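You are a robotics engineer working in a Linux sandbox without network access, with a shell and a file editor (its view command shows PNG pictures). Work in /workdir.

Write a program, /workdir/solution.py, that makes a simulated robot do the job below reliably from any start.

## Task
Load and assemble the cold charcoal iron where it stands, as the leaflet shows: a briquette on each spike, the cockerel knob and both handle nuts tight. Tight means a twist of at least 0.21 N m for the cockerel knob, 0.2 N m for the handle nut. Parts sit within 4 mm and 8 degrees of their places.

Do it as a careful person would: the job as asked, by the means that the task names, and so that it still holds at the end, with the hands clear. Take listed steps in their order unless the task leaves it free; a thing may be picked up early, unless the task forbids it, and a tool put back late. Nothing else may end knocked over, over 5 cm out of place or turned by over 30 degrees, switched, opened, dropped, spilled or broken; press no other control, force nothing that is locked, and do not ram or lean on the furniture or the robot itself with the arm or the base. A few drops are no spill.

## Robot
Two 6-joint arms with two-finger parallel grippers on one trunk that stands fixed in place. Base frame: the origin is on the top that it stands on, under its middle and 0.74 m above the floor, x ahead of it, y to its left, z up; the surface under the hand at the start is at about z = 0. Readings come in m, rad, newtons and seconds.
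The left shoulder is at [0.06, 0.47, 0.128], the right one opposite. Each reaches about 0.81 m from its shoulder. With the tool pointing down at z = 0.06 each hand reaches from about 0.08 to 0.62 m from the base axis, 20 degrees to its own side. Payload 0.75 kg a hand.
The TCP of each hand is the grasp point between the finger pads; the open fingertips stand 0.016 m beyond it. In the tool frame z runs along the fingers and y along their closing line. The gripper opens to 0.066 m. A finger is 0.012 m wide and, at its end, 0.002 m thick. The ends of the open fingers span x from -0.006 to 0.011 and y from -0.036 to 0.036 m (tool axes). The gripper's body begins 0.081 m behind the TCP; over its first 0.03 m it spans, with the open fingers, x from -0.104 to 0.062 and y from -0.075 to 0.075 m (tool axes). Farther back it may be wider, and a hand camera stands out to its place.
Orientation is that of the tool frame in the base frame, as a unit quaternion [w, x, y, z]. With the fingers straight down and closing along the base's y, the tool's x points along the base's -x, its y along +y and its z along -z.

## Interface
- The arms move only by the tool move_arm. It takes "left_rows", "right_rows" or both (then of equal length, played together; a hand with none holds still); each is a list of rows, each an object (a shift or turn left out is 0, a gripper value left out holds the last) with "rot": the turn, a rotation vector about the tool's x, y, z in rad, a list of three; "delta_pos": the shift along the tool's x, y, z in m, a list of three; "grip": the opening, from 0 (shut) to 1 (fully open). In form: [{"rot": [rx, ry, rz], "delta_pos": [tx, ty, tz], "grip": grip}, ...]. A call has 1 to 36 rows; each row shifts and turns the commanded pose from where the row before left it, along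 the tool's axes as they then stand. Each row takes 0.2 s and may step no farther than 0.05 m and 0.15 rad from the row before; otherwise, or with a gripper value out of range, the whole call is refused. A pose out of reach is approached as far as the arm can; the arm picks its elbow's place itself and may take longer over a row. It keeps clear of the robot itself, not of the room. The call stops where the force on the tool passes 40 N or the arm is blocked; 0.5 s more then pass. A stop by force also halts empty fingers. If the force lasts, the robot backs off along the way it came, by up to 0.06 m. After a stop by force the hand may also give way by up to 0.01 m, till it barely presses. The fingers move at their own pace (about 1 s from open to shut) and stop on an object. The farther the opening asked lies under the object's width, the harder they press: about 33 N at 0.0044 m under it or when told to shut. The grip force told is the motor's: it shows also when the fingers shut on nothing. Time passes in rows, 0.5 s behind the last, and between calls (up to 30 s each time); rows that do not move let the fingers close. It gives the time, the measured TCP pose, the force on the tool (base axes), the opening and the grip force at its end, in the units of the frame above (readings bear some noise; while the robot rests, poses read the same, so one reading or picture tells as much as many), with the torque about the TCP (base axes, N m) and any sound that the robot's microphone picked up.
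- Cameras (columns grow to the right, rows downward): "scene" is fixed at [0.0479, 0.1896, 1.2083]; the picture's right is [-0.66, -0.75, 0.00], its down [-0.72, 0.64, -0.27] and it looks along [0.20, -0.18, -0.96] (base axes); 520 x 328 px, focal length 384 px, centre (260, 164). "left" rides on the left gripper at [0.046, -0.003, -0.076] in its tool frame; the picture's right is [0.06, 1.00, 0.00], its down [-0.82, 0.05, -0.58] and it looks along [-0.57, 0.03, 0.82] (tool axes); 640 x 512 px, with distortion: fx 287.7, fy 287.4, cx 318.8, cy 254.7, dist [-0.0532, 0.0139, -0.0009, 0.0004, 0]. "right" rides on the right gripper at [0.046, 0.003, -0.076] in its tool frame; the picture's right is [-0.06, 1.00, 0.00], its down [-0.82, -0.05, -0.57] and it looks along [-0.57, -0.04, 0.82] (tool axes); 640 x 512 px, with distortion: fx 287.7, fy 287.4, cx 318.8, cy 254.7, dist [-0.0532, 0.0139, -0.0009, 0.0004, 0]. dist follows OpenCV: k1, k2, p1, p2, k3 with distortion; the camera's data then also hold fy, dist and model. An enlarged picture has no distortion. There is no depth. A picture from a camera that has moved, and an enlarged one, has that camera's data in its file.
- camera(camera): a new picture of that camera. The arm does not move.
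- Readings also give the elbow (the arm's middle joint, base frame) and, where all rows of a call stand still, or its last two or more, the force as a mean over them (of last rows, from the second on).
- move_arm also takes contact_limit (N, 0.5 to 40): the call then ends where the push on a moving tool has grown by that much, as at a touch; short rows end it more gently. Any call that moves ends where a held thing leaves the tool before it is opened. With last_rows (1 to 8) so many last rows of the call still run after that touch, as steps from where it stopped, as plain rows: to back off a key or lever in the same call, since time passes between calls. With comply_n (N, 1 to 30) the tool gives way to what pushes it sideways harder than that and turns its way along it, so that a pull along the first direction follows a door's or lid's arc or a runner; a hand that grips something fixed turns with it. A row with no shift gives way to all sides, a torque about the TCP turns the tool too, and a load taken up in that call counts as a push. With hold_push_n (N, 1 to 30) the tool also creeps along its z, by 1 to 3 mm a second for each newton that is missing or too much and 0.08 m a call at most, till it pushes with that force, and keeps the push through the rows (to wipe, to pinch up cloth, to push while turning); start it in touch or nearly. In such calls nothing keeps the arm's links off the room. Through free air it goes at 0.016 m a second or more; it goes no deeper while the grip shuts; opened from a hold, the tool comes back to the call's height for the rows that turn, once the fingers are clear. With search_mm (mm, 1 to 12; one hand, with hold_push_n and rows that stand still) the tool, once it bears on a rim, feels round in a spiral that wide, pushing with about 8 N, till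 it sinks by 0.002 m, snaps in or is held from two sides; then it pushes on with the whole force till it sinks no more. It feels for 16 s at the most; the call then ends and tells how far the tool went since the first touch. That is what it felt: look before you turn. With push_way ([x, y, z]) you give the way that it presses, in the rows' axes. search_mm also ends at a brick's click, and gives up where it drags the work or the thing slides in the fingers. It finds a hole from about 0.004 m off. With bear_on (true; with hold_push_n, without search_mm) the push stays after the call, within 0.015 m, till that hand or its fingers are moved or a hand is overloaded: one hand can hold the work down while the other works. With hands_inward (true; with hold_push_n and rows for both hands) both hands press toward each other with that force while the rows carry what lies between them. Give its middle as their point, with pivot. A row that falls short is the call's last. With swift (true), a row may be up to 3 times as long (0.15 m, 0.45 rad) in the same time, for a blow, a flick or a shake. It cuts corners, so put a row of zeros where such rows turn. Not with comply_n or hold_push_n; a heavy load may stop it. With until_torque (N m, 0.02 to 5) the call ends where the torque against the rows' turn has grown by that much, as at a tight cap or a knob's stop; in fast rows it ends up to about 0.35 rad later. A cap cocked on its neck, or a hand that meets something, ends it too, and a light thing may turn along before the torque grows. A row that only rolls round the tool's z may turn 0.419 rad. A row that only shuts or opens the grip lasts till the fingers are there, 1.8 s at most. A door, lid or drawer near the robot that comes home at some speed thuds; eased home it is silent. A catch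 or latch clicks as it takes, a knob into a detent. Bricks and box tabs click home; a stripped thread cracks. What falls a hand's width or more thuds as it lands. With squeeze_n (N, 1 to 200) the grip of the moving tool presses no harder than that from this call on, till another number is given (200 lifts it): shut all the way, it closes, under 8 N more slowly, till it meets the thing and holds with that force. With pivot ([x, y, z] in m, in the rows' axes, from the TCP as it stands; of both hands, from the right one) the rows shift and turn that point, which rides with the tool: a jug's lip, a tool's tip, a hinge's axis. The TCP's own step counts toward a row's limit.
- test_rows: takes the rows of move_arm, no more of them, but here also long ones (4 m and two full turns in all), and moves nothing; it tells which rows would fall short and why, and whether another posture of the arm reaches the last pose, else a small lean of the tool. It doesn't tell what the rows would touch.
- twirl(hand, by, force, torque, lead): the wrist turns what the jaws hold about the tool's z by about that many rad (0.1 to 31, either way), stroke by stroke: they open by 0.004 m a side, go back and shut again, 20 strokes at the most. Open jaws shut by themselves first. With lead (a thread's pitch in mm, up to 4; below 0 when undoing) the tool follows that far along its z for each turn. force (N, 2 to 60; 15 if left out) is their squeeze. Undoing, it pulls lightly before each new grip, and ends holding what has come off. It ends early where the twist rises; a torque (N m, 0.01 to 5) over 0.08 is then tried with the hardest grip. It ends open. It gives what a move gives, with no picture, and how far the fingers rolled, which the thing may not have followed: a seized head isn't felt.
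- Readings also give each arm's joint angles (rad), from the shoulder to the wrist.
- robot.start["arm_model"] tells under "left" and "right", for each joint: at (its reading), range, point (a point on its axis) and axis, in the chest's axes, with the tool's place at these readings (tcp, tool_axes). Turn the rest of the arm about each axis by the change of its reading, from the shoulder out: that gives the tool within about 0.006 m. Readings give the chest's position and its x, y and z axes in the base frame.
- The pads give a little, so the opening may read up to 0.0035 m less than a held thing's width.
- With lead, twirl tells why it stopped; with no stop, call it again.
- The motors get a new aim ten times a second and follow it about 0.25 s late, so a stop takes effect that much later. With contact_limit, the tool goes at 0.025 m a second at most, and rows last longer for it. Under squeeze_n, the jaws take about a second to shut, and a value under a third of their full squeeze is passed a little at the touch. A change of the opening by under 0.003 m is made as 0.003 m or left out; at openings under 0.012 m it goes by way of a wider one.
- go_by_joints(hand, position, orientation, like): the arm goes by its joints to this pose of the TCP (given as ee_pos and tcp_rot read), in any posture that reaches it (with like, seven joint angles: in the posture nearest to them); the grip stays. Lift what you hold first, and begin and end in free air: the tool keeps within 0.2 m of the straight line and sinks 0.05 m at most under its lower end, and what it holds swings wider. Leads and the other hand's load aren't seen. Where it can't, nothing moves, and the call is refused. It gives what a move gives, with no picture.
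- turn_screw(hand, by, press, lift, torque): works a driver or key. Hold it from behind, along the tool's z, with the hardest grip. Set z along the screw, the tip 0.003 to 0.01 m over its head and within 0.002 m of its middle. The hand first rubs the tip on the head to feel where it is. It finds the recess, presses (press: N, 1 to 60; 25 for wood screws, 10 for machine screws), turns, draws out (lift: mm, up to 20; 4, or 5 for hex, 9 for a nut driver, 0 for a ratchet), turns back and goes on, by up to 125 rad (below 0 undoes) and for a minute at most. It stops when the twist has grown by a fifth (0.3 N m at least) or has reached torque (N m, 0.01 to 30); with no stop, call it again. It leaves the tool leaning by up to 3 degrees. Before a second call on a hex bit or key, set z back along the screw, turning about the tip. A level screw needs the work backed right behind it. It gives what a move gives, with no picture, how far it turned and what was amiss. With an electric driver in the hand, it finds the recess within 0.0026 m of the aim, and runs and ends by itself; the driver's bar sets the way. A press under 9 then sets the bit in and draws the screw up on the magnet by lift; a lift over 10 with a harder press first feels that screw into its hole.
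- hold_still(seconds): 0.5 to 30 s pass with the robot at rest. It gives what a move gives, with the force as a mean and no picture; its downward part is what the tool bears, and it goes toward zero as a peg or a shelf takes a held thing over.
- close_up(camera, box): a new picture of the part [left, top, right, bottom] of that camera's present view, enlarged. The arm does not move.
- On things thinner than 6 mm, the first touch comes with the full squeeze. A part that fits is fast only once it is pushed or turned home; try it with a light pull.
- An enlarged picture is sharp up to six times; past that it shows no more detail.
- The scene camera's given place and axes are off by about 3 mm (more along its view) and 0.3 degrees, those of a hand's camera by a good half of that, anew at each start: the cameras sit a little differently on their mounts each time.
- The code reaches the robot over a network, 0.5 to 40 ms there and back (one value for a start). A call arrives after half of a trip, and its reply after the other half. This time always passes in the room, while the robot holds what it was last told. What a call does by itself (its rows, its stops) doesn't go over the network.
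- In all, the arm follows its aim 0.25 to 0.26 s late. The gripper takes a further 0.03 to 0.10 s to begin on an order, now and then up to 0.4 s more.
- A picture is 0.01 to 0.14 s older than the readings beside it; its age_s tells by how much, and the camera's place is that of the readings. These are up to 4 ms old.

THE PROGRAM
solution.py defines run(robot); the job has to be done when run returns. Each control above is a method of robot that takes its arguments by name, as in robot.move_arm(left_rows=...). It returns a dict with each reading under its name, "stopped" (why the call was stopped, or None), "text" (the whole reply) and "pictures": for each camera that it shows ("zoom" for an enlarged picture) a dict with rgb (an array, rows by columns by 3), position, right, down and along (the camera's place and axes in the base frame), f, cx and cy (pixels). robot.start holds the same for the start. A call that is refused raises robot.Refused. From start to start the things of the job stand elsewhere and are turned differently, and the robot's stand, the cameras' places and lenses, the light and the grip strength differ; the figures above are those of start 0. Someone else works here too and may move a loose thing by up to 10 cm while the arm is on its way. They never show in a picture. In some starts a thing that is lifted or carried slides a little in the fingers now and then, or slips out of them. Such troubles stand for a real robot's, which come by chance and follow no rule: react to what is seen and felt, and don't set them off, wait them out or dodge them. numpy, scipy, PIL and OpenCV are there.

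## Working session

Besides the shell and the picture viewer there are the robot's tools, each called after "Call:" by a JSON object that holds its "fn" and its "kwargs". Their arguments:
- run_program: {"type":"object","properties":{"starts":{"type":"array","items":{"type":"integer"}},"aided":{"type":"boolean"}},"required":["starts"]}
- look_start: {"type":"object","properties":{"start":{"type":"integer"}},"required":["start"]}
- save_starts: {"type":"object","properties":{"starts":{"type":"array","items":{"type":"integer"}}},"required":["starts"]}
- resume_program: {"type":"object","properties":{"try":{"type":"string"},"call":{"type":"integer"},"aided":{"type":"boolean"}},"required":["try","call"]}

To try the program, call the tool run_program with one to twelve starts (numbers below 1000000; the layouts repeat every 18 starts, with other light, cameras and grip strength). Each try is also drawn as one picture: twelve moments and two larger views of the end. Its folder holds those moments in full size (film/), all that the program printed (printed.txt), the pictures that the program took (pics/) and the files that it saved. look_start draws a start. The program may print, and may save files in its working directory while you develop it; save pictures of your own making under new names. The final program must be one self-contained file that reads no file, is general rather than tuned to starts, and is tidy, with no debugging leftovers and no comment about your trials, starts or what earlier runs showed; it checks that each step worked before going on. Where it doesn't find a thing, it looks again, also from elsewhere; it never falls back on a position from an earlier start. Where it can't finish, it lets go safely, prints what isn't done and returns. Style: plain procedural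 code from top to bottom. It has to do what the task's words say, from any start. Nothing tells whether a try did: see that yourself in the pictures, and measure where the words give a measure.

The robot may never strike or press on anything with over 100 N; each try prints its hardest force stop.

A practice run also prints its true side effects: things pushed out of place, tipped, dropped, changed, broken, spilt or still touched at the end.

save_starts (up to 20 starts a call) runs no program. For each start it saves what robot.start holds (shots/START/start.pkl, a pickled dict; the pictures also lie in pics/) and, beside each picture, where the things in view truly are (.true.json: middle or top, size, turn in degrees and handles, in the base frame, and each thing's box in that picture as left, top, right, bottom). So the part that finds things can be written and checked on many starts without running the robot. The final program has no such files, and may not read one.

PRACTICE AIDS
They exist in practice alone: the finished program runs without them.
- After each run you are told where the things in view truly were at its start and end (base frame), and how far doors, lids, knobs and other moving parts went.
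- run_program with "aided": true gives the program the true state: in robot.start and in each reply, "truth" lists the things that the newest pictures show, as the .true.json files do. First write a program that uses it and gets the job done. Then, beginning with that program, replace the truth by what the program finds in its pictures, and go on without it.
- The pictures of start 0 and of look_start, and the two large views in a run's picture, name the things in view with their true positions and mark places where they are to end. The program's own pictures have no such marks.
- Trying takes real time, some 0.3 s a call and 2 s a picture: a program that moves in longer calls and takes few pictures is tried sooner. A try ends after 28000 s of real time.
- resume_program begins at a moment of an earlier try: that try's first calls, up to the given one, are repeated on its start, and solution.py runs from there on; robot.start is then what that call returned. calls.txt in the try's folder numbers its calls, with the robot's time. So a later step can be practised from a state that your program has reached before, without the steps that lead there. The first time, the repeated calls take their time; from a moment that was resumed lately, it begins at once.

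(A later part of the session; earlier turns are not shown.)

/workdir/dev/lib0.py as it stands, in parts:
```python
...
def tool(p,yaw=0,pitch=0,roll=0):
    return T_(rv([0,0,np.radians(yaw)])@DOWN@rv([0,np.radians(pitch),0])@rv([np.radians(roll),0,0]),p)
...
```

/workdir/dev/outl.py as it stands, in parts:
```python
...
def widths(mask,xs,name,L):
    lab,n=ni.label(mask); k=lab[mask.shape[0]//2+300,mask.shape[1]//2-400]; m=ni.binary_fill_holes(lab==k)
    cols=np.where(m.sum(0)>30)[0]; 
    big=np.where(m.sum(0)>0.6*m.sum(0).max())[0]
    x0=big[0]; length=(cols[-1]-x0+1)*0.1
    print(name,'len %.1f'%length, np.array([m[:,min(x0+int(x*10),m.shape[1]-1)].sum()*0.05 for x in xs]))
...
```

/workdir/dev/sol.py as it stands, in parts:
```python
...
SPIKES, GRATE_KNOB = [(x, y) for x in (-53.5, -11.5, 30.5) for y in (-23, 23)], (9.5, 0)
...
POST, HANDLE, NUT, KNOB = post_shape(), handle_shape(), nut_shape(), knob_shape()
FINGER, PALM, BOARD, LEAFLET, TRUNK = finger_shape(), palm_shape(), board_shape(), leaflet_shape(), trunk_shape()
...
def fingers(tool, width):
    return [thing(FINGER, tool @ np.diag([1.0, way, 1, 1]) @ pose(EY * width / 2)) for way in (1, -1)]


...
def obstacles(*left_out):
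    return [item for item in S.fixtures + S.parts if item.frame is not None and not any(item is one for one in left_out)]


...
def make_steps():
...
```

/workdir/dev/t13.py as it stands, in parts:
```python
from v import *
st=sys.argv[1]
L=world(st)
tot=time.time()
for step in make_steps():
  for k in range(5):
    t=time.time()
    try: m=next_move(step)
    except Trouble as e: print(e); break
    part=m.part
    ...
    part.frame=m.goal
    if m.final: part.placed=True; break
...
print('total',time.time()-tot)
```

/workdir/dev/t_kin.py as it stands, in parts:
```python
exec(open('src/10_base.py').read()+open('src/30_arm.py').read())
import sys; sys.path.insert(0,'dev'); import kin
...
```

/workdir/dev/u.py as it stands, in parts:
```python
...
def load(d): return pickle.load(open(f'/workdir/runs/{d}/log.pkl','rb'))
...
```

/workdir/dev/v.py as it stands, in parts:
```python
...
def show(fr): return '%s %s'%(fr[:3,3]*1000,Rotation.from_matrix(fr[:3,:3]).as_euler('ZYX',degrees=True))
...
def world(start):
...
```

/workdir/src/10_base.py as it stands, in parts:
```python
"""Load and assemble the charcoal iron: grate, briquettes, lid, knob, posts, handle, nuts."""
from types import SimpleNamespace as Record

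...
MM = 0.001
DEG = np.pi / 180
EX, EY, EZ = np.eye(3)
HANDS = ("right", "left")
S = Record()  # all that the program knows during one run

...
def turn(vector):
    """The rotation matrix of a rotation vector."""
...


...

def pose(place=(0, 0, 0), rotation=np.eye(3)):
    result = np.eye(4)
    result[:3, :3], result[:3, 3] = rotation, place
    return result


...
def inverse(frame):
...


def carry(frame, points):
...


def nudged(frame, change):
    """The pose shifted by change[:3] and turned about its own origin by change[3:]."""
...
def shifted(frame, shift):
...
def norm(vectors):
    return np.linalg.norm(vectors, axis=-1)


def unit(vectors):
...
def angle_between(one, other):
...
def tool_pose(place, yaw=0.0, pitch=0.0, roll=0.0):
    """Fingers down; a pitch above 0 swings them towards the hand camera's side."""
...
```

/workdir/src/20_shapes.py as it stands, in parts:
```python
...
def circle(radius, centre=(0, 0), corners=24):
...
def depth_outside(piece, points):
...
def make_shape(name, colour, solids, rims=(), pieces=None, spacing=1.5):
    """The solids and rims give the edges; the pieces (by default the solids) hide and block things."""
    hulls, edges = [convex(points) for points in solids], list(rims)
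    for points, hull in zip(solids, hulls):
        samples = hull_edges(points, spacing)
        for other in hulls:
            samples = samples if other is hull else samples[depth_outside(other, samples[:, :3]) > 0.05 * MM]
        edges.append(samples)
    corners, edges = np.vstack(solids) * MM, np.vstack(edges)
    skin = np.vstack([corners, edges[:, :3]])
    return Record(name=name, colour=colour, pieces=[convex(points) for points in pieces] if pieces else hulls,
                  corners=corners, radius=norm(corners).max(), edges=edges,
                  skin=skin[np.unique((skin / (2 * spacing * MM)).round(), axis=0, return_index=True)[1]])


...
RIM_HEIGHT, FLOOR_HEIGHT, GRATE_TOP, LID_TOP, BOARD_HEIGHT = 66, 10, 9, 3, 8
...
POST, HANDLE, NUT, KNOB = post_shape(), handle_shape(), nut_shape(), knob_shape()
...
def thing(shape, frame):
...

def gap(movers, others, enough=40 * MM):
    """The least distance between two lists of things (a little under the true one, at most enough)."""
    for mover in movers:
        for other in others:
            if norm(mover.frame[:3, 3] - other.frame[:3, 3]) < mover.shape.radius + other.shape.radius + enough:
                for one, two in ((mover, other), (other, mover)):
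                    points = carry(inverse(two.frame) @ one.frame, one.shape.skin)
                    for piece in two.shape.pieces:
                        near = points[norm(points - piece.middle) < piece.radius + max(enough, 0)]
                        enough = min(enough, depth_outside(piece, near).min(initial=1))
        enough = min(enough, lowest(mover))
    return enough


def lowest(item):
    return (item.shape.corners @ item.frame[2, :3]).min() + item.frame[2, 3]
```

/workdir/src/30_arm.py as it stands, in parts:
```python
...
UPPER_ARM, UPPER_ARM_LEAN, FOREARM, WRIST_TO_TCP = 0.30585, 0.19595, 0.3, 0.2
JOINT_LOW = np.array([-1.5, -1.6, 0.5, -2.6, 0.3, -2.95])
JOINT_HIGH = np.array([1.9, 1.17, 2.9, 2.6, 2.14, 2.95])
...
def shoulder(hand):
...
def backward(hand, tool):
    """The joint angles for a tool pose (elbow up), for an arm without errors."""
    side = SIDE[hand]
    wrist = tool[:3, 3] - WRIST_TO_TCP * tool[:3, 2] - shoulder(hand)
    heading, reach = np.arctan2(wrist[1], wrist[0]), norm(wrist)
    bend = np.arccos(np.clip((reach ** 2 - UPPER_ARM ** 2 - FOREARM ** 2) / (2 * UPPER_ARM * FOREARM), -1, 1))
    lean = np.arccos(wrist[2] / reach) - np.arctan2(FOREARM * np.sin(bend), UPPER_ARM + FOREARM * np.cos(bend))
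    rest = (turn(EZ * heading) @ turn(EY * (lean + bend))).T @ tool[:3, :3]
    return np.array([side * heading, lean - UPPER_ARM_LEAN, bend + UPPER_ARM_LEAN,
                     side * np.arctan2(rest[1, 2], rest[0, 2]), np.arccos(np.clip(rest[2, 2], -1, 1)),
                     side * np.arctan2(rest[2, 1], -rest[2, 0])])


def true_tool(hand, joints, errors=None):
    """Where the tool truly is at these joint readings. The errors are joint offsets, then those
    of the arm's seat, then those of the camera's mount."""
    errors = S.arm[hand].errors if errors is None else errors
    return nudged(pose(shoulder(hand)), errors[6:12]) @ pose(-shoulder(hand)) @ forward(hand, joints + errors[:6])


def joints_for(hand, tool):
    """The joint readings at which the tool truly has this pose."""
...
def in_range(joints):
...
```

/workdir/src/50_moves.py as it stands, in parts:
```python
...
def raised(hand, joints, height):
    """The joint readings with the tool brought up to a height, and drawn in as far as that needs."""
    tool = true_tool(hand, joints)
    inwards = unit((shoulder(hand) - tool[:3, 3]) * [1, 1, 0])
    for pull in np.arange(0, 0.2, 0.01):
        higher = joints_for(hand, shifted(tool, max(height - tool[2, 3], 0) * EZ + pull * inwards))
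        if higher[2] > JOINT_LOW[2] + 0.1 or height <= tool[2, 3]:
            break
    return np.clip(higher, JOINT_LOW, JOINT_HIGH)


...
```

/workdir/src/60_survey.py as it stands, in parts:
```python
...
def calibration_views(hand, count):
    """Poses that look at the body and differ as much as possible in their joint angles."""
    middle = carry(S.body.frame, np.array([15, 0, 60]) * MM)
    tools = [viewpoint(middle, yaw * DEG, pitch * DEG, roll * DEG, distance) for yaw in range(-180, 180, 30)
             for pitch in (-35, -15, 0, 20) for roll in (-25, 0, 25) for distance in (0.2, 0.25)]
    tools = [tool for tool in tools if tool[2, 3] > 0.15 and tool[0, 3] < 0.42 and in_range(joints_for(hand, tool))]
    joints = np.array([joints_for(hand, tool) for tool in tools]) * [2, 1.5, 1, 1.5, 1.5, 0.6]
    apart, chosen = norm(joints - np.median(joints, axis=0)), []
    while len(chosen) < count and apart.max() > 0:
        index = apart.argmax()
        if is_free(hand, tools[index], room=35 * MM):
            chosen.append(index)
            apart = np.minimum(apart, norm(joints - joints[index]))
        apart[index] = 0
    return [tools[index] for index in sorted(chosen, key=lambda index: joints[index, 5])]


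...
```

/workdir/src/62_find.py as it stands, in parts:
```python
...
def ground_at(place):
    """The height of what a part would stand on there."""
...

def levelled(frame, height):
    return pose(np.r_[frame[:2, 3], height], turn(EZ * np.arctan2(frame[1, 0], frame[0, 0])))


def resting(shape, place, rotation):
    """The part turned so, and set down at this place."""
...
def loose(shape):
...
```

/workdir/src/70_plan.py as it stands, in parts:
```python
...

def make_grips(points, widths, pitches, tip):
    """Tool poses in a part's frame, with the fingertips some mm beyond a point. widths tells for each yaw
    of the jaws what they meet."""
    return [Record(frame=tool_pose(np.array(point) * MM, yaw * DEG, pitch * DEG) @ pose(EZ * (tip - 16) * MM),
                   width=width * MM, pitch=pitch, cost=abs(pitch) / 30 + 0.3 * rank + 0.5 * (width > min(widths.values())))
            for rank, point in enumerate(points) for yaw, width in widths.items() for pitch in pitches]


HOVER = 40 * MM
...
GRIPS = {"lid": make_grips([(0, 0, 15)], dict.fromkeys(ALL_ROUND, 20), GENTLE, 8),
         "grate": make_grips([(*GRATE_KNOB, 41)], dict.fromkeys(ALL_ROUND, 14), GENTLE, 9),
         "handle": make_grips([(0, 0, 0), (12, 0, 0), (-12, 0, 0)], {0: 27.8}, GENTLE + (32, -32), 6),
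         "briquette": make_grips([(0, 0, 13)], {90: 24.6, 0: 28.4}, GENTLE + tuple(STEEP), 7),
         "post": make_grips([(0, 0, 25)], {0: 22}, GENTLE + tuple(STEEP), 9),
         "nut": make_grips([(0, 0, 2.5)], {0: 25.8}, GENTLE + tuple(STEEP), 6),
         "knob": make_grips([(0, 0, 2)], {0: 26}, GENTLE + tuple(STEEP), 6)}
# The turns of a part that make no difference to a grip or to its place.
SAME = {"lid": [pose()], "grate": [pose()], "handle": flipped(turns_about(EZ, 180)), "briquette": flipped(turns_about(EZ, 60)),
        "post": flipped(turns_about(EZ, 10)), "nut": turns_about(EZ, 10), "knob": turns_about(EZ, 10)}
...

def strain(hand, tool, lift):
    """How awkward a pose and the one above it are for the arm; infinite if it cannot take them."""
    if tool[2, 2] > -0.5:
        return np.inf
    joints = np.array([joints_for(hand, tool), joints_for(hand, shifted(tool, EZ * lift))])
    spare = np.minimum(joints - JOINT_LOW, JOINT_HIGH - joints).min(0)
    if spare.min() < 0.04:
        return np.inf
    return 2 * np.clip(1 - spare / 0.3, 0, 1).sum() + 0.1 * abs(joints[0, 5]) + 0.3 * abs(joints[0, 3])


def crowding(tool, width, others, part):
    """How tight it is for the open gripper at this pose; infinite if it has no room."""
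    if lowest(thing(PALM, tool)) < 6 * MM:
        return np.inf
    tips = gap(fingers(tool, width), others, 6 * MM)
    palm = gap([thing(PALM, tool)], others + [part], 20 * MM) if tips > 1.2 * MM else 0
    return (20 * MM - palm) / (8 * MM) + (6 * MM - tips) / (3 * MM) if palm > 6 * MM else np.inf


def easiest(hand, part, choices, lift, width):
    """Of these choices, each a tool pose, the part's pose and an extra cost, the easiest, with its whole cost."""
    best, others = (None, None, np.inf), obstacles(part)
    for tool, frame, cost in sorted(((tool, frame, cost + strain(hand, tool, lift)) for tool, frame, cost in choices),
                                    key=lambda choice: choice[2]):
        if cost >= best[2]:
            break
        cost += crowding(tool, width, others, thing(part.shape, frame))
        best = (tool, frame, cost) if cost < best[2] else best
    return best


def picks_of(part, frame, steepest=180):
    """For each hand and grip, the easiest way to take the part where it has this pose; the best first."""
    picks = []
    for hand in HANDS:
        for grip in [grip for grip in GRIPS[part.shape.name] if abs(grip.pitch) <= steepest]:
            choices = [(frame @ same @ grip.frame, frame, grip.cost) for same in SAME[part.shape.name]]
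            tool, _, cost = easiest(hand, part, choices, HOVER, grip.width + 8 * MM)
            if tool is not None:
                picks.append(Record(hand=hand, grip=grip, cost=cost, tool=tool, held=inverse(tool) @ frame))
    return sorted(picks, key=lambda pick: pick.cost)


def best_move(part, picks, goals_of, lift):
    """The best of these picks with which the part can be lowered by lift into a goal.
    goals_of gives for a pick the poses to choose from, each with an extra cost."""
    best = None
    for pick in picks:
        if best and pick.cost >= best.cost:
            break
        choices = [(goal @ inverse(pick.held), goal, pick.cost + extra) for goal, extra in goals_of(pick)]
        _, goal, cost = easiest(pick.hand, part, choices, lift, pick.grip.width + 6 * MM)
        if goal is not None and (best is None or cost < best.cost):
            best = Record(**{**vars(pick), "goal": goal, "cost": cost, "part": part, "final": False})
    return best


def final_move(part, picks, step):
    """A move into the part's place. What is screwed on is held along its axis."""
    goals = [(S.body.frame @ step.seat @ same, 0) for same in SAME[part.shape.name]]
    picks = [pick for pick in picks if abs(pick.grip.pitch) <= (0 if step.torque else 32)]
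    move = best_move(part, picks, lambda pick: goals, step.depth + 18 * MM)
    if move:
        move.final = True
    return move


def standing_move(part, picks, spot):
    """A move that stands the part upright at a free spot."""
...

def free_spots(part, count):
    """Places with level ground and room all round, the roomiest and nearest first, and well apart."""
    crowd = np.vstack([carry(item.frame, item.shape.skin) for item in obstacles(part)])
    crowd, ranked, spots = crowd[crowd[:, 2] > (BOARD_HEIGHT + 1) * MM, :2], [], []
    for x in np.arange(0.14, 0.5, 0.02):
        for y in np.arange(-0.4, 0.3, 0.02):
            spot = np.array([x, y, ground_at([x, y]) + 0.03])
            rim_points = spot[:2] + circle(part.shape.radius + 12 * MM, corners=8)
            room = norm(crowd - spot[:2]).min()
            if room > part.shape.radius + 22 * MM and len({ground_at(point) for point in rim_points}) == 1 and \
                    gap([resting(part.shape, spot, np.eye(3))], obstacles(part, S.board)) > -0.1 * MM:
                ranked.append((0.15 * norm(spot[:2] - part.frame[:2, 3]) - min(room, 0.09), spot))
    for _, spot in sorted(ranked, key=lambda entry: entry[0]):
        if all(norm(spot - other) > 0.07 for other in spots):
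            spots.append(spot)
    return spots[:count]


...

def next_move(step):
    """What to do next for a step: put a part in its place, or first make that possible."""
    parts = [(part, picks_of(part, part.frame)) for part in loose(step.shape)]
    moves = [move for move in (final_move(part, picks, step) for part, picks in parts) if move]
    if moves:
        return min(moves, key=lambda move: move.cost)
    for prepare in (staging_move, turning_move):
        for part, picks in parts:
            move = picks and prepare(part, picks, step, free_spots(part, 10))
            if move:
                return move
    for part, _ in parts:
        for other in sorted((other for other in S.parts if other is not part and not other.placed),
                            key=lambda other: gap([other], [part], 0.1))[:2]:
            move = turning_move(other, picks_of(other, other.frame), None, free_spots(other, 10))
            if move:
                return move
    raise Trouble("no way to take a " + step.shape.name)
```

```bash
cd /workdir && python - <<'EOF'
s=open('src/20_shapes.py').read()
a=s.index('def gap('); b=s.index('def lowest(')
s=s[:a]+'''def gap(movers, others, enough=40 * MM):
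    """The least distance between two lists of things (a little under the true one, at most enough)."""
    places = np.array([other.frame[:3, 3] for other in others]).reshape(-1, 3)
    radii = np.array([other.shape.radius for other in others])
    for mover in movers:
        for index in np.flatnonzero(norm(places - mover.frame[:3, 3]) < mover.shape.radius + radii + enough):
            for one, two in ((mover, others[index]), (others[index], mover)):
                points = carry(inverse(two.frame) @ one.frame, one.shape.skin)
                points = points[(np.abs(points - two.shape.middle) < two.shape.half_size + max(enough, 0)).all(1)]
                for piece in two.shape.pieces if len(points) else ():
                    enough = min(enough, depth_outside(piece, points).min())
        enough = min(enough, lowest(mover))
    return enough


'''+s[b:]
s=s.replace('''corners=corners, radius=norm(corners).max(), edges=edges,''','''corners=corners, radius=norm(corners).max(), edges=edges,
                  middle=(corners.max(0) + corners.min(0)) / 2, half_size=np.ptp(corners, axis=0) / 2,''')
open('src/20_shapes.py','w').write(s)

s=open('src/10_base.py').read()
s=s.replace('''    return np.linalg.norm(vectors, axis=-1)''','''    return np.sqrt(np.square(vectors).sum(-1))''')
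s=s.replace('''def pose(place=(0, 0, 0), rotation=np.eye(3)):
    result = np.eye(4)
''','''def pose(place=(0, 0, 0), rotation=np.eye(3)):
    result = ORIGIN.copy()
''').replace('''EX, EY, EZ = np.eye(3)
''','''EX, EY, EZ = np.eye(3)
ORIGIN = np.eye(4)
''')
open('src/10_base.py','w').write(s)

s=open('src/30_arm.py').read()
s=s.replace('''    heading, reach = np.arctan2(wrist[1], wrist[0]), norm(wrist)
    bend = np.arccos(np.clip((reach ** 2 - UPPER_ARM ** 2 - FOREARM ** 2) / (2 * UPPER_ARM * FOREARM), -1, 1))
    lean = np.arccos(wrist[2] / reach) - np.arctan2(FOREARM * np.sin(bend), UPPER_ARM + FOREARM * np.cos(bend))
''','''    heading, reach = math.atan2(wrist[1], wrist[0]), math.hypot(*wrist)
    bend = math.acos(min((reach ** 2 - UPPER_ARM ** 2 - FOREARM ** 2) / (2 * UPPER_ARM * FOREARM), 1))
    lean = math.acos(wrist[2] / reach) - math.atan2(FOREARM * math.sin(bend), UPPER_ARM + FOREARM * math.cos(bend))
''').replace('''                     side * np.arctan2(rest[1, 2], rest[0, 2]), np.arccos(np.clip(rest[2, 2], -1, 1)),
                     side * np.arctan2(rest[2, 1], -rest[2, 0])])''','''                     side * math.atan2(rest[1, 2], rest[0, 2]), math.atan2(math.hypot(*rest[:2, 2]), rest[2, 2]),
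                     side * math.atan2(rest[2, 1], -rest[2, 0])])''')
s=s.replace('''    errors = S.arm[hand].errors
    return backward(hand, pose(shoulder(hand)) @ inverse(nudged(pose(shoulder(hand)), errors[6:12])) @ tool) - errors[:6]''','''    errors = S.arm[hand].errors
    back = turn(-errors[9:12])
    return backward(hand, pose(shoulder(hand) - back @ (shoulder(hand) + errors[6:9]), back) @ tool) - errors[:6]''')
open('src/30_arm.py','w').write(s)
s=open('src/10_base.py').read()
s=s.replace('from types import','import math\nfrom types import')
open('src/10_base.py','w').write(s)

s=open('src/70_plan.py').read()
a=s.index('def strain('); b=s.index('def crowding(')
s=s[:a]+'''def strain(hand, tool, lift):
    """How awkward a pose and the one above it are for the arm; infinite if it cannot take them."""
    spare = np.inf
    for height in (lift, 0):
        if tool[2, 2] > -0.5 or np.min(spare) < 0.04:
            return np.inf
        joints = joints_for(hand, shifted(tool, EZ * height))
        spare = np.minimum(spare, np.minimum(joints - JOINT_LOW, JOINT_HIGH - joints))
    return 2 * np.maximum(1 - spare / 0.3, 0).sum() + 0.1 * abs(joints[5]) + 0.3 * abs(joints[3]) if spare.min() > 0.04 else np.inf


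'''+s[b:]
s=s.replace('''    best, others = (None, None, np.inf), obstacles(part)
''','''    best, others, least = (None, None, np.inf), obstacles(part), np.inf
''').replace('''        if cost >= best[2]:
            break
        cost += crowding(tool, width, others, thing(part.shape, frame))
        best = (tool, frame, cost) if cost < best[2] else best
''','''        if cost == np.inf or cost + min(least, 0.7) > best[2] - 0.1:
            break
        tight = crowding(tool, width, others, thing(part.shape, frame))
        best, least = (tool, frame, cost + tight) if cost + tight < best[2] else best, min(least, tight)
''')
s=s.replace('''def picks_of(part, frame, steepest=180):''','''def picks_of(part, frame, steepest=180, hands=HANDS):''').replace('''    for hand in HANDS:
        for grip in [grip''','''    for hand in hands:
        for grip in [grip''')
a=s.index('def free_spots('); b=s.index('def next_move(')
s=s[:a]+'''def free_spots(part, hands):
    """Places with level ground and room all round that these hands reach: the roomiest and nearest, well apart."""
    crowd = np.vstack([carry(item.frame, item.shape.skin) for item in obstacles(part)])
    crowd, ranked, spots = crowd[crowd[:, 2] > (BOARD_HEIGHT + 1) * MM, :2], [], []
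    for x in np.arange(0.14, 0.5, 0.02):
        for y in np.arange(-0.4, 0.3, 0.02):
            spot = np.array([x, y, 0.03])
            room = norm(crowd - spot[:2]).min() - part.shape.radius
            if room > 20 * MM and is_level(spot, part.shape.radius + 12 * MM) and \\
                    all(joints_for(hand, tool_pose(spot + EZ * HOVER))[2] > JOINT_LOW[2] + 0.25 for hand in hands):
                ranked.append((0.15 * norm(spot[:2] - part.frame[:2, 3]) - min(room, 0.07), spot))
    for _, spot in sorted(ranked, key=lambda entry: entry[0]):
        if all(norm(spot - other) > 0.07 for other in spots) and gap([resting(part.shape, spot, np.eye(3))], obstacles(part, S.board)) > -0.1 * MM:
            spots.append(spot)
    return spots[:8]


def hands_for(step):
    """The hands that reach a step's place."""
    return [hand for hand in HANDS if not step.torque or
            joints_for(hand, tool_pose(carry(S.body.frame @ step.seat, EZ * (step.depth + 26 * MM))))[2] > JOINT_LOW[2] + 0.06]


def staging_move(part, picks, step):
    """A move that stands the part where a hand can take it into its place."""
    moves = []
    for first in sorted({pick.hand for pick in picks}):
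        for second in hands_for(step):
            for spot in free_spots(part, (first, second)) if len(moves) < 3 else ():
                move = standing_move(part, [pick for pick in picks if pick.hand == first], spot)
                upright = resting(part.shape, spot, np.eye(3)).frame
                onward = move and final_move(part, picks_of(part, upright, 0 if step.torque else 18, [second]), step)
                if onward:
                    move.cost += onward.cost
                    moves.append(move)
    return min(moves, key=lambda move: move.cost, default=None)


def turning_move(part, picks, step):
    """A move that lays the part down elsewhere, turned so that it can be stood upright afterwards."""
    moves = []
    for hand in sorted({pick.hand for pick in picks}, key=lambda hand: min(pick.cost for pick in picks if pick.hand == hand)):
        for spot in free_spots(part, [hand]):
            for yaw in range(0, 360, 30):
                frame = resting(part.shape, spot, turn(EZ * yaw * DEG) @ at_ease(part)).frame
                move = best_move(part, [pick for pick in picks if pick.hand == hand], lambda pick: [(frame, 0)], HOVER)
                onward = move and (standing_move(part, picks_of(part, frame, 92, [hand]), spot) if step else Record(cost=0))
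                if onward:
                    move.cost += onward.cost
                    moves.append(move)
            if len(moves) > 2:
                break
        if moves:
            return min(moves, key=lambda move: move.cost)


'''+s[b:]
s=s.replace('''    parts = [(part, picks_of(part, part.frame)) for part in loose(step.shape)]
    moves = [move for move in (final_move(part, picks, step) for part, picks in parts) if move]
    if moves:
        return min(moves, key=lambda move: move.cost)
''','''    for part in sorted(loose(step.shape), key=lambda part: -gap([part], obstacles(part, S.board), 0.1)):
        move = final_move(part, picks_of(part, part.frame, 0 if step.torque else 32, hands_for(step)), step)
        if move:
            return move
    parts = [(part, picks_of(part, part.frame)) for part in loose(step.shape)]
''').replace("prepare(part, picks, step, free_spots(part, 10))","prepare(part, picks, step)").replace("None, free_spots(other, 10))","None)")
s=s.replace("-gap([part], obstacles(part, S.board), 0.1)):","min(norm(part.frame[:2, 3] - other.frame[:2, 3]) for other in obstacles(part)), reverse=True):")
open('src/70_plan.py','w').write(s)

s=open('src/62_find.py').read()
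s=s.replace('''def levelled(''','''def is_level(place, radius):
    return len({ground_at(point) for point in place[:2] + circle(radius, corners=8)}) == 1


def at_ease(part):
    """The part's rotation with its tilt brought to the nearest one in which it rests on level ground."""
    axis = part.frame[:3, 2]
    tilt, tilts = angle_between(axis, EZ), np.array((0, 90, 110) if part.shape is KNOB else (0, 90, 180)) * DEG
    return turn(unit(np.cross(EZ, axis)) * (tilts[np.abs(tilts - tilt).argmin()] - tilt)) @ part.frame[:3, :3]


def levelled(''')
open('src/62_find.py','w').write(s)
EOF
export OMP_NUM_THREADS=1 OPENBLAS_NUM_THREADS=1; (python dev/t13.py 0; python dev/t13.py 10; python dev/t13.py 6) > tmp/o1.txt 2>&1 & sleep 2;  (python dev/t13.py 14; python dev/t13.py 4; python dev/t13.py 8; python dev/t13.py 3)> tmp/o2.txt 2>&1; wait; cat tmp/o1.txt tmp/o2.txt | grep -v "lid\|knob.*FINAL"
```

```text
0 briquette [ 179. -268.] tilt 91 1.3s right -57 4.5 -> [ 320. -380.] tilt 0
0 knob [ 433. -101.] tilt 110 4.0s right -110 11.3 -> [ 260. -260.] tilt 110
0 knob [ 260. -260.] tilt 110 2.7s right 62 8.6 -> [ 320. -380.] tilt 20
0 nut [ 433. -205.] tilt 1 1.4s right 0 3.9 -> [180.   0.] tilt 0
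0 nut [180.   0.] tilt 0 0.0s left 0 2.9 FINAL
total 11.620641469955444
10 briquette [ 134. -154.] tilt 90 1.1s right -57 5.2 -> [ 220. -280.] tilt 180
10 handle [ 443. -250.] tilt 3 0.5s right 0 2.3 -> [ 260. -260.] tilt 0
10 briquette [ 503. -288.] tilt 90 0.8s right -62 5.3 -> [ 420. -260.] tilt 175
10 knob [422.  31.] tilt 110 3.4s left 110 11.3 -> [380. 200.] tilt 110
10 knob [380. 200.] tilt 110 3.5s left -72 10.6 -> [380. 200.] tilt 110
10 knob [380. 200.] tilt 110 3.4s left -72 10.6 -> [380. 200.] tilt 110
10 knob [380. 200.] tilt 110 3.3s left -72 10.6 -> [380. 200.] tilt 110
10 knob [380. 200.] tilt 110 3.5s left -72 10.6 -> [380. 200.] tilt 110
10 nut [ 444. -130.] tilt 1 1.7s left -47 8.8 -> [200. 200.] tilt 5
total 22.780704736709595
6 knob [ 496. -128.] tilt 110 4.0s right 110 12.6 -> [ 280. -280.] tilt 110
6 knob [ 280. -280.] tilt 110 3.0s right 62 8.6 -> [ 280. -360.] tilt 20
6 nut [452.  18.] tilt 1 1.7s left 12 4.5 -> [460. 280.] tilt 0
6 nut [ 538. -319.] tilt 88 3.4s right -97 8.5 -> [ 480. -320.] tilt 90
6 nut [ 480. -320.] tilt 90 2.7s right 47 5.7 -> [ 360. -320.] tilt 10
total 16.530175924301147
14 knob [ 427. -165.] tilt 110 1.2s right 72 10.4 -> [ 260. -260.] tilt 30
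14 nut [ 356. -408.] tilt 1 2.0s right 0 1.2 -> [ 360. -400.] tilt 0
14 handle [ 432. -278.] tilt 0 1.5s right 0 1.5 -> [ 400. -280.] tilt 0
14 nut [ 508. -205.] tilt 1 2.2s right 6 2.1 -> [ 480. -200.] tilt 0
14 nut [ 480. -200.] tilt 0 2.1s right 0 1.1 -> [ 480. -200.] tilt 0
14 nut [ 480. -200.] tilt 0 2.1s right 0 1.1 -> [ 480. -200.] tilt 0
14 nut [ 480. -200.] tilt 0 1.2s right 0 3.4 -> [180.  80.] tilt 0
total 13.809010982513428
4 briquette [ 183. -382.] tilt 91 1.0s right -67 5.5 -> [ 320. -360.] tilt 10
4 knob [507.  72.] tilt 125 2.8s left 140 14.9 -> [460. 220.] tilt 110
4 knob [460. 220.] tilt 110 1.3s left 62 9.8 -> [160.  80.] tilt 25
4 nut [ 441. -175.] tilt 1 10.8s right 0 2.5 -> [ 420. -200.] tilt 0
4 nut [ 420. -200.] tilt 0 9.9s right 0 2.9 -> [ 420. -200.] tilt 0
4 nut [ 420. -200.] tilt 0 9.8s right 0 2.9 -> [ 420. -200.] tilt 0
4 nut [ 420. -200.] tilt 0 10.0s right 0 2.9 -> [ 420. -200.] tilt 0
4 nut [ 420. -200.] tilt 0 10.0s right 0 2.9 -> [ 420. -200.] tilt 0
total 57.34001278877258
8 briquette [ 172. -336.] tilt 90 1.5s right -57 4.5 -> [ 320. -380.] tilt 180
8 nut [ 529. -307.] tilt 88 0.6s right -82 4.8 -> [ 460. -260.] tilt 90
8 handle [ 436. -414.] tilt 4 0.5s right 0 2.0 -> [ 320. -340.] tilt 0
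8 nut [ 460. -260.] tilt 90 0.6s right -82 2.9 -> [ 460. -280.] tilt 90
8 nut [ 460. -280.] tilt 90 0.7s right -82 2.9 -> [ 460. -280.] tilt 90
8 nut [ 460. -280.] tilt 90 0.7s right -82 2.9 -> [ 460. -280.] tilt 90
8 nut [ 438. -164.] tilt 1 1.1s right 0 3.5 -> [180.   0.] tilt 0
8 nut [ 460. -280.] tilt 90 1.8s right -67 7.2 -> [ 400. -400.] tilt 15
total 9.088744401931763
3 briquette [  86. -349.] tilt 0 0.1s right 25 5.2 FINAL
3 knob [447. -61.] tilt 107 5.4s right -110 11.9 -> [ 340. -200.] tilt 110
3 knob [ 340. -200.] tilt 110 1.3s right -77 9.2 -> [ 380. -260.] tilt 30
3 nut [ 450. -145.] tilt 1 1.7s left -42 10.0 -> [320. 260.] tilt 5
total 10.534334659576416
```

```bash
cd /workdir && python - <<'EOF'
s=open('src/70_plan.py').read()
a=s.index('def free_spots('); b=s.index('def turning_move(')
s=s[:a]+'''def free_spots(part, giver, taker):
    """Places with level ground and room all round, in easy reach of both hands: the best first, and well apart."""
    crowd = np.vstack([carry(item.frame, item.shape.skin) for item in obstacles(part)])
    crowd, ranked, spots = crowd[crowd[:, 2] > (BOARD_HEIGHT + 1) * MM], [], []
    for x in np.arange(0.14, 0.5, 0.02):
        for y in np.arange(-0.4, 0.3, 0.02):
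            spot = np.array([x, y, 0.03])
            distances = norm(crowd[:, :2] - spot[:2]) - part.shape.radius
            room = (distances - 0.5 * np.maximum(crowd[:, 2] - 0.06, 0)).min()
            reach = max(norm((spot - shoulder(giver))[:2]) - 0.09, norm((spot - shoulder(taker))[:2]))
            if distances.min() > 20 * MM and reach < 0.56 and is_level(spot, part.shape.radius + 12 * MM):
                ranked.append((0.1 * norm(spot[:2] - part.frame[:2, 3]) - min(room, 0.07) + max(reach - 0.5, 0), spot))
    for _, spot in sorted(ranked, key=lambda entry: entry[0]):
        if len(spots) < 10 and all(norm(spot - other) > 0.05 for other in spots) and \\
                gap([resting(part.shape, spot, np.eye(3))], obstacles(part, S.board)) > -0.1 * MM:
            spots.append(spot)
    return spots


def hands_for(step):
    """The hands that reach a step's place."""
    return [hand for hand in HANDS if not step.torque or
            joints_for(hand, tool_pose(carry(S.body.frame @ step.seat, EZ * (step.depth + 26 * MM))))[2] > JOINT_LOW[2] + 0.06]


def is_upright(part):
    return max((part.frame @ same)[2, 2] for same in SAME[part.shape.name]) > np.cos(20 * DEG)


def staging_move(part, picks, step):
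    """A move that stands the part where a hand can take it into its place, or at least stands it up."""
    moves = []
    for giver in [hand for hand in HANDS if any(pick.hand == hand for pick in picks)]:
        for taker in sorted({giver, *hands_for(step)}):
            wanted = len(moves) + 3
            for spot in free_spots(part, giver, taker):
                move = len(moves) < wanted and standing_move(part, [pick for pick in picks if pick.hand == giver], spot)
                upright = resting(part.shape, spot, np.eye(3)).frame
                onward = move and final_move(part, picks_of(part, upright, 0 if step.torque else 18, [taker]), step)
                if onward or move and not is_upright(part):
                    move.cost += onward.cost if onward else 4
                    moves.append(move)
    return min(moves, key=lambda move: move.cost, default=None)


'''+s[b:]
s=s.replace("for spot in free_spots(part, [hand]):","for spot in free_spots(part, hand, hand):")
s=s.replace('''            move = picks and prepare(part, picks, step)
''','''            move = (prepare is staging_move or not is_upright(part)) and prepare(part, picks, step)
''')
open('src/70_plan.py','w').write(s)
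EOF
export OMP_NUM_THREADS=1 OPENBLAS_NUM_THREADS=1; (python dev/t13.py 0; python dev/t13.py 10; python dev/t13.py 6) > tmp/o1.txt 2>&1 & sleep 2;  (python dev/t13.py 14; python dev/t13.py 4; python dev/t13.py 8; python dev/t13.py 3)> tmp/o2.txt 2>&1; wait; cat tmp/o1.txt tmp/o2.txt | grep -v "lid\|knob.*FINAL\|briq"
```

```text
0 knob [ 433. -101.] tilt 110 2.9s right -110 11.4 -> [ 280. -380.] tilt 110
0 knob [ 280. -380.] tilt 110 1.2s right 67 8.9 -> [ 280. -380.] tilt 25
0 nut [ 433. -205.] tilt 1 2.9s right -6 4.6 -> [180. 100.] tilt 0
0 nut [180. 100.] tilt 0 0.0s left 0 2.9 FINAL
total 10.700634002685547
10 handle [ 443. -250.] tilt 3 0.7s right 0 2.3 -> [ 340. -220.] tilt 0
10 knob [422.  31.] tilt 110 3.6s left 110 10.8 -> [400. 280.] tilt 110
10 knob [400. 280.] tilt 110 1.5s left 67 9.3 -> [ 220. -160.] tilt 25
10 nut [ 444. -130.] tilt 1 2.9s right -18 4.9 -> [380.  20.] tilt 0
total 12.214055061340332
6 knob [ 496. -128.] tilt 110 3.0s right 110 12.4 -> [ 280. -380.] tilt 110
6 knob [ 280. -380.] tilt 110 1.5s right 62 8.5 -> [ 280. -380.] tilt 20
6 nut [452.  18.] tilt 1 2.6s left 12 4.5 -> [400. 260.] tilt 0
6 nut [ 538. -319.] tilt 88 3.3s right -97 8.2 -> [ 480. -360.] tilt 90
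6 nut [ 480. -360.] tilt 90 1.0s right 42 5.5 -> [ 420. -380.] tilt 5
total 13.171386241912842
14 knob [ 427. -165.] tilt 110 0.8s right 72 10.3 -> [ 440. -360.] tilt 30
14 nut [ 356. -408.] tilt 1 2.1s right 0 1.2 -> [ 360. -400.] tilt 0
14 handle [ 432. -278.] tilt 0 1.7s right 0 1.5 -> [ 400. -280.] tilt 0
14 nut [ 508. -205.] tilt 1 2.4s right 6 2.0 -> [ 480. -380.] tilt 0
14 nut [ 480. -380.] tilt 0 2.0s right 0 1.0 -> [ 480. -380.] tilt 0
14 nut [ 480. -380.] tilt 0 2.0s right 0 1.0 -> [ 480. -380.] tilt 0
14 nut [ 480. -380.] tilt 0 1.8s right -6 4.1 -> [180. 100.] tilt 0
total 14.49826455116272
4 knob [507.  72.] tilt 125 2.9s left 140 14.5 -> [440. 200.] tilt 110
4 knob [440. 200.] tilt 110 2.0s left 67 10.4 -> [440. 260.] tilt 25
4 knob [440. 260.] tilt 0 1.2s left 0 3.9 -> [160. -60.] tilt 0
4 nut [ 317. -430.] tilt 0 2.0s right 0 0.8 -> [ 320. -400.] tilt 0
4 nut [ 320. -400.] tilt 0 2.6s right 0 1.0 -> [ 320. -400.] tilt 0
4 nut [ 320. -400.] tilt 0 2.5s right 0 1.0 -> [ 320. -400.] tilt 0
4 nut [ 320. -400.] tilt 0 2.5s right 0 1.0 -> [ 320. -400.] tilt 0
4 nut [ 320. -400.] tilt 0 2.5s right 0 1.0 -> [ 320. -400.] tilt 0
total 21.17204761505127
8 nut [ 529. -307.] tilt 88 0.6s right -82 4.8 -> [ 460. -260.] tilt 90
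8 handle [ 436. -414.] tilt 4 0.5s right 0 2.0 -> [ 360. -340.] tilt 0
8 nut [ 460. -260.] tilt 90 0.6s right -82 3.0 -> [ 460. -260.] tilt 90
8 nut [ 460. -260.] tilt 90 0.7s right -82 3.0 -> [ 460. -260.] tilt 90
8 nut [ 460. -260.] tilt 90 0.6s right -82 3.0 -> [ 460. -260.] tilt 90
8 nut [ 438. -164.] tilt 1 2.3s right -6 4.2 -> [180. 100.] tilt 0
8 nut [ 460. -260.] tilt 90 1.0s right -57 7.4 -> [ 460. -320.] tilt 10
total 9.394588947296143
3 knob [447. -61.] tilt 107 0.8s left -87 17.3 -> [240. 180.] tilt 30
3 knob [240. 180.] tilt 0 1.7s left 37 8.0 -> [ 220. -160.] tilt 0
3 nut [ 450. -145.] tilt 1 2.7s right 25 4.9 -> [420.  60.] tilt 0
total 7.4285643100738525
```

```bash
cd /workdir && sed -i 's/key=lambda other: gap(\[other\], \[part\], 0.1))\[:2\]:/key=lambda other: norm(other.frame[:2, 3] - part.frame[:2, 3]))[:2]:/; s/            move = turning_move(other, picks_of(other, other.frame), None)/            move = norm(other.frame[:2, 3] - part.frame[:2, 3]) < other.shape.radius + 0.06 and turning_move(other, picks_of(other, other.frame), None)/' src/70_plan.py && cat > dev/t14.py <<'EOF'
from v import *
def advance(upto):
    steps=make_steps()
    for step in steps[:upto]:
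        p=loose(step.shape)[0]; p.frame=S.body.frame@step.seat; p.placed=True
    return steps[upto]
def why(part):
    print(part.shape.name,show(part.frame),'axis',part.frame[:3,2],'leaflet gap',gap([part],[S.leaflet]))
    for h in HANDS:
      out=[]
      for g in GRIPS[part.shape.name]:
        best=None
        for same in SAME[part.shape.name]:
            T=part.frame@same@g.frame
            if strain(h,T,HOVER)<np.inf:
                o=obstacles(part); a=gap(fingers(T,g.width+8*MM),o,0.02)*1000; b=gap([thing(PALM,T)],o+[part],0.02)*1000
                sc=min(a-1.2,b-6)
                if best is None or sc>best[0]: best=(sc,g.pitch,a,b)
        if best and best[0]>-8: out.append('%d:%.0f/%.0f'%best[1:])
      print(h,' '.join(out))
if __name__=='__main__':
  world(14); step=advance(9); p=[p for p in loose(POST) if not is_upright(p)][0]; why(p)
  world(8); step=advance(8); why(loose(KNOB)[0])
  world(4); step=advance(12); print(hands_for(step)); 
  for z in (0,17,26,35,43): print(z,joints_for('left',tool_pose(carry(S.body.frame@step.seat,EZ*(12.5+z)*MM))))
EOF
python dev/t14.py; python - <<'EOF'
import pickle
s=pickle.load(open('/workdir/shots/0/start.pkl','rb'))
print([j['range'] for j in s['arm_model']['left']['joints']] if 'joints' in s['arm_model']['left'] else s['arm_model']['left'])
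EOF
```

```text
post [531.88  90.15  25.77] [-7.49 46.01 -5.55] axis [0.72 0.   0.69] leaflet gap -0.001220573737825234
right 87:-3/3 -87:-2/14 92:-2/-1 -92:-2/20 -97:0/12
left 62:4/4 67:3/13 72:3/20 -72:5/4 77:3/19 -77:5/16 82:3/11 -82:4/20 87:1/20 -87:4/20 92:1/14 -92:5/20 97:4/4 -97:5/11 110:-4/20 -110:-4/3 -125:-3/13
knob [522.29 -23.95  13.04] [-74.45   9.26  89.56] axis [-0.96 -0.27  0.01] leaflet gap -6.777230729521945e-05
right 57:-3/12 62:-3/9 -62:-3/1 67:-1/5 -67:-0/3 -72:2/4
left 57:-4/3 62:-4/5 67:-3/4 72:-4/3 -77:-3/1 -82:-3/8 -87:-4/0
[]
0 [1.02 0.67 0.74 0.   1.78 1.07]
17 [1.02 0.69 0.65 0.   1.86 1.07]
26 [1.02 0.71 0.58 0.   1.9  1.07]
35 [1.02 0.73 0.51 0.   1.95 1.07]
43 [1.02 0.77 0.41 0.   2.01 1.07]
{'at': [-0.00122, -0.06039, 0.0, 1.50378, -0.00192, 1.71112, -0.00332], 'range': [[-3.05433, 3.05433], [-1.81514, 1.22173], [0.0, 0.0], [0.03491, 3.10669], [-3.05433, 3.05433], [-1.8326, 2.19911], [-3.05433, 3.05433]], 'point': [[0.06, 0.47, -0.048], [0.06, 0.47, 0.0], [0.06, 0.47, 0.0], [0.1013, 0.47, 0.3031], [0.2997, 0.4703, 0.3285], [0.3989, 0.4704, 0.3413], [0.3975, 0.4706, 0.2365]], 'axis': [[0.0, 0.0, -1.0], [-0.0012, 1.0, 0.0], [0.0, 0.0, 0.0], [-0.0012, 1.0, 0.0], [-0.9919, -0.0012, -0.1272], [-0.0014, 1.0, 0.002], [0.0128, -0.002, 0.9999]], 'slides': [False, False, False, False, False, False, False], 'tcp': [0.3964, 0.4708, 0.1415], 'tool_axes': [[-0.9999, 0.0011, 0.012], [0.0011, 1.0, 0.002], [-0.012, 0.002, -0.9999]]}
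```

```bash
cd /workdir && python - <<'EOF'
s=open('src/70_plan.py').read()
a=s.index('def make_grips('); b=s.index('# The turns of a part')
s=s[:a]+'''def make_grips(point, tip, widths, pitches, cost=0.0):
    """Tool poses in a part's frame, with the fingertips so many mm beyond a point. widths tells for each yaw
    of the jaws what they meet. Grips with a cost of their own are kept for tight places."""
    return [Record(frame=tool_pose(np.array(point) * MM, yaw * DEG, pitch * DEG) @ pose(EZ * (tip - 16) * MM),
                   width=width * MM, pitch=pitch, spare=cost > 0,
                   cost=cost + min(abs(pitch), 60) / 30 + 0.5 * (width > min(widths.values())))
            for yaw, width in widths.items() for pitch in pitches]


def steep_grips(heights, tip, widths):
    """Grips for a lying part: the usual one, then shallower ones at other heights along its axis."""
    return make_grips((0, 0, heights[0]), tip, widths, STEEP) + \\
        [grip for height in heights for grip in make_grips((0, 0, height), 3, widths, STEEP, 1)]


HOVER = 40 * MM
GENTLE = [0, 6, -6, 12, -12, 18, -18, 25, -25]
STEEP = [angle * way for angle in [*range(32, 100, 5), 110, 125, 140] for way in (1, -1)]
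ALL_ROUND, HEXAGON = range(0, 360, 15), {90: 24.6, 0: 28.4}
GRIPS = {"lid": make_grips((0, 0, 15), 8, dict.fromkeys(ALL_ROUND, 20), GENTLE),
         "grate": make_grips((*GRATE_KNOB, 41), 9, dict.fromkeys(ALL_ROUND, 14), GENTLE),
         "handle": make_grips((0, 0, 0), 6, {0: 27.8}, GENTLE + [32, -32]) + make_grips((0, 0, 0), 6, {0: 20}, [])
         + [grip for x in (-20, 20) for grip in make_grips((x, 0, 0), 6, {0: 27.2}, GENTLE + [32, -32], 1)],
         "briquette": make_grips((0, 0, 13), 7, HEXAGON, GENTLE) + steep_grips((13, 0), 7, HEXAGON),
         "post": make_grips((0, 0, 25.5), 9, {0: 22}, GENTLE) + steep_grips((25.5,), 5, {0: 22}),
         "nut": make_grips((0, 0, 2.5), 7, {0: 25.8}, GENTLE) + steep_grips((2.5,), 6, {0: 25.8}),
         "knob": make_grips((0, 0, 2), 6.5, {0: 26}, GENTLE) + steep_grips((2, -3, 5), 6, {0: 26})}
'''.replace(" + make_grips((0, 0, 0), 6, {0: 20}, [])","")+s[b:]
a=s.index('def picks_of('); b=s.index('def best_move(')
s=s[:a]+'''def picks_of(part, frame, steepest=180, hands=HANDS):
    """For each hand and grip, the easiest way to take the part where it has this pose; the best first."""
    picks = []
    for spare in (False, True):
        grips = [grip for grip in GRIPS[part.shape.name] if abs(grip.pitch) <= steepest and grip.spare == spare]
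        for hand, grip in [(hand, grip) for hand in hands for grip in grips if not spare or len(picks) < 3]:
            choices = [(frame @ same @ grip.frame, frame, grip.cost) for same in SAME[part.shape.name]]
            opening = grip.width + (6 if spare else 8) * MM
            tool, _, cost = easiest(hand, part, choices, HOVER, opening)
            if tool is not None:
                picks.append(Record(hand=hand, grip=grip, cost=cost, tool=tool, held=inverse(tool) @ frame, opening=opening))
    return sorted(picks, key=lambda pick: pick.cost)


'''+s[b:]
s=s.replace("lambda pick: goals, step.depth + 18 * MM)","lambda pick: goals, step.depth + (7 if step.torque else 18) * MM)")
s=s.replace('''    return [hand for hand in HANDS if not step.torque or
            joints_for(hand, tool_pose(carry(S.body.frame @ step.seat, EZ * (step.depth + 26 * MM))))[2] > JOINT_LOW[2] + 0.06]''','''    tool = tool_pose(carry(S.body.frame @ step.seat, GRIPS[step.shape.name][0].frame[:3, 3]))
    return [hand for hand in HANDS if not step.torque or strain(hand, tool, step.depth + 7 * MM) < np.inf]''')
s=s.replace("2 * np.maximum(1 - spare / 0.3, 0).sum()","2 * np.maximum(1 - spare / [0.3, 0.3, 0.5, 0.3, 0.3, 0.3], 0).sum()")
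open('src/70_plan.py','w').write(s)
s=open('src/30_arm.py').read()
s=s.replace("[-1.5, -1.6, 0.5, -2.6","[-1.5, -1.6, 0.34, -2.6")
open('src/30_arm.py','w').write(s)
s=open('src/50_moves.py').read()
s=s.replace("JOINT_LOW[2] + 0.1 or","JOINT_LOW[2] + 0.2 or")
open('src/50_moves.py','w').write(s)
s=open('src/60_survey.py').read()
s=s.replace("tool[0, 3] < 0.42 and in_range(joints_for(hand, tool))]","tool[0, 3] < 0.42 and strain(hand, tool, 0.015) < 2.5]")
open('src/60_survey.py','w').write(s)
EOF
export OMP_NUM_THREADS=1 OPENBLAS_NUM_THREADS=1; (python dev/t13.py 0; python dev/t13.py 10; python dev/t13.py 6) > tmp/o1.txt 2>&1 & sleep 2;  (python dev/t13.py 14; python dev/t13.py 4; python dev/t13.py 8; python dev/t13.py 3)> tmp/o2.txt 2>&1; wait; cat tmp/o1.txt tmp/o2.txt | grep -v "lid\|FINAL\|briq" | sed 's/tilt //g' | cut -c1-70
```

```text
0 knob [ 433. -101.] 110 3.0s right -110 9.7 -> [ 280. -380.] 110
0 knob [ 280. -380.] 110 1.1s right 67 9.0 -> [ 340. -380.] 25
0 nut [ 433. -205.] 1 3.9s right -6 4.8 -> [180. 100.] 0
total 11.643845558166504
10 handle [ 443. -250.] 3 2.5s right 6 2.3 -> [ 340. -220.] 0
10 knob [422.  31.] 110 3.6s left 110 8.9 -> [400. 280.] 110
10 knob [400. 280.] 110 1.4s left 67 9.5 -> [ 220. -160.] 25
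10 nut [ 444. -130.] 1 3.6s right -18 6.3 -> [380.  20.] 0
total 15.069023609161377
6 knob [ 496. -128.] 110 3.5s right 110 10.3 -> [ 280. -380.] 110
6 knob [ 280. -380.] 110 1.3s right 67 9.3 -> [ 280. -380.] 25
6 nut [452.  18.] 1 3.6s left 12 5.5 -> [400. 260.] 0
6 nut [ 538. -319.] 88 3.4s right -97 6.9 -> [ 480. -360.] 90
6 nut [ 480. -360.] 90 1.1s right 42 6.2 -> [ 420. -380.] 5
total 14.783360242843628
14 knob [ 427. -165.] 110 0.8s right 72 10.2 -> [ 440. -360.] 30
14 post [532.  90.] 46 3.2s left -87 6.9 -> [440. 180.] 90
14 post [440. 180.] 90 1.1s left -57 5.5 -> [160.  20.] 180
14 nut [ 508. -205.] 1 3.6s right 6 5.8 -> [180. 100.] 0
total 10.899788618087769
4 knob [507.  72.] 125 3.5s left 140 10.7 -> [440. 200.] 110
4 knob [440. 200.] 110 2.0s left 67 10.2 -> [440. 260.] 25
4 knob [440. 260.] 0 1.8s left 0 4.7 -> [160. -60.] 0
4 nut [ 441. -175.] 1 3.0s right -12 5.9 -> [240.  80.] 0
total 13.156439304351807
8 knob [522. -24.] 90 1.2s right 62 12.7 -> [ 300. -380.] 25
8 nut [ 438. -164.] 1 3.1s right -6 4.9 -> [180. 100.] 0
8 nut [ 529. -307.] 88 4.0s right -82 8.9 -> [ 460. -320.] 90
8 nut [ 460. -320.] 90 1.2s right 47 6.4 -> [ 420. -360.] 10
total 12.792173147201538
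3 knob [447. -61.] 107 0.8s left -87 15.9 -> [240. 180.] 30
3 knob [240. 180.] 0 2.3s left 37 8.5 -> [ 220. -160.] 0
3 nut [ 450. -145.] 1 4.0s right 25 6.3 -> [420.  60.] 0
total 9.234644889831543
```

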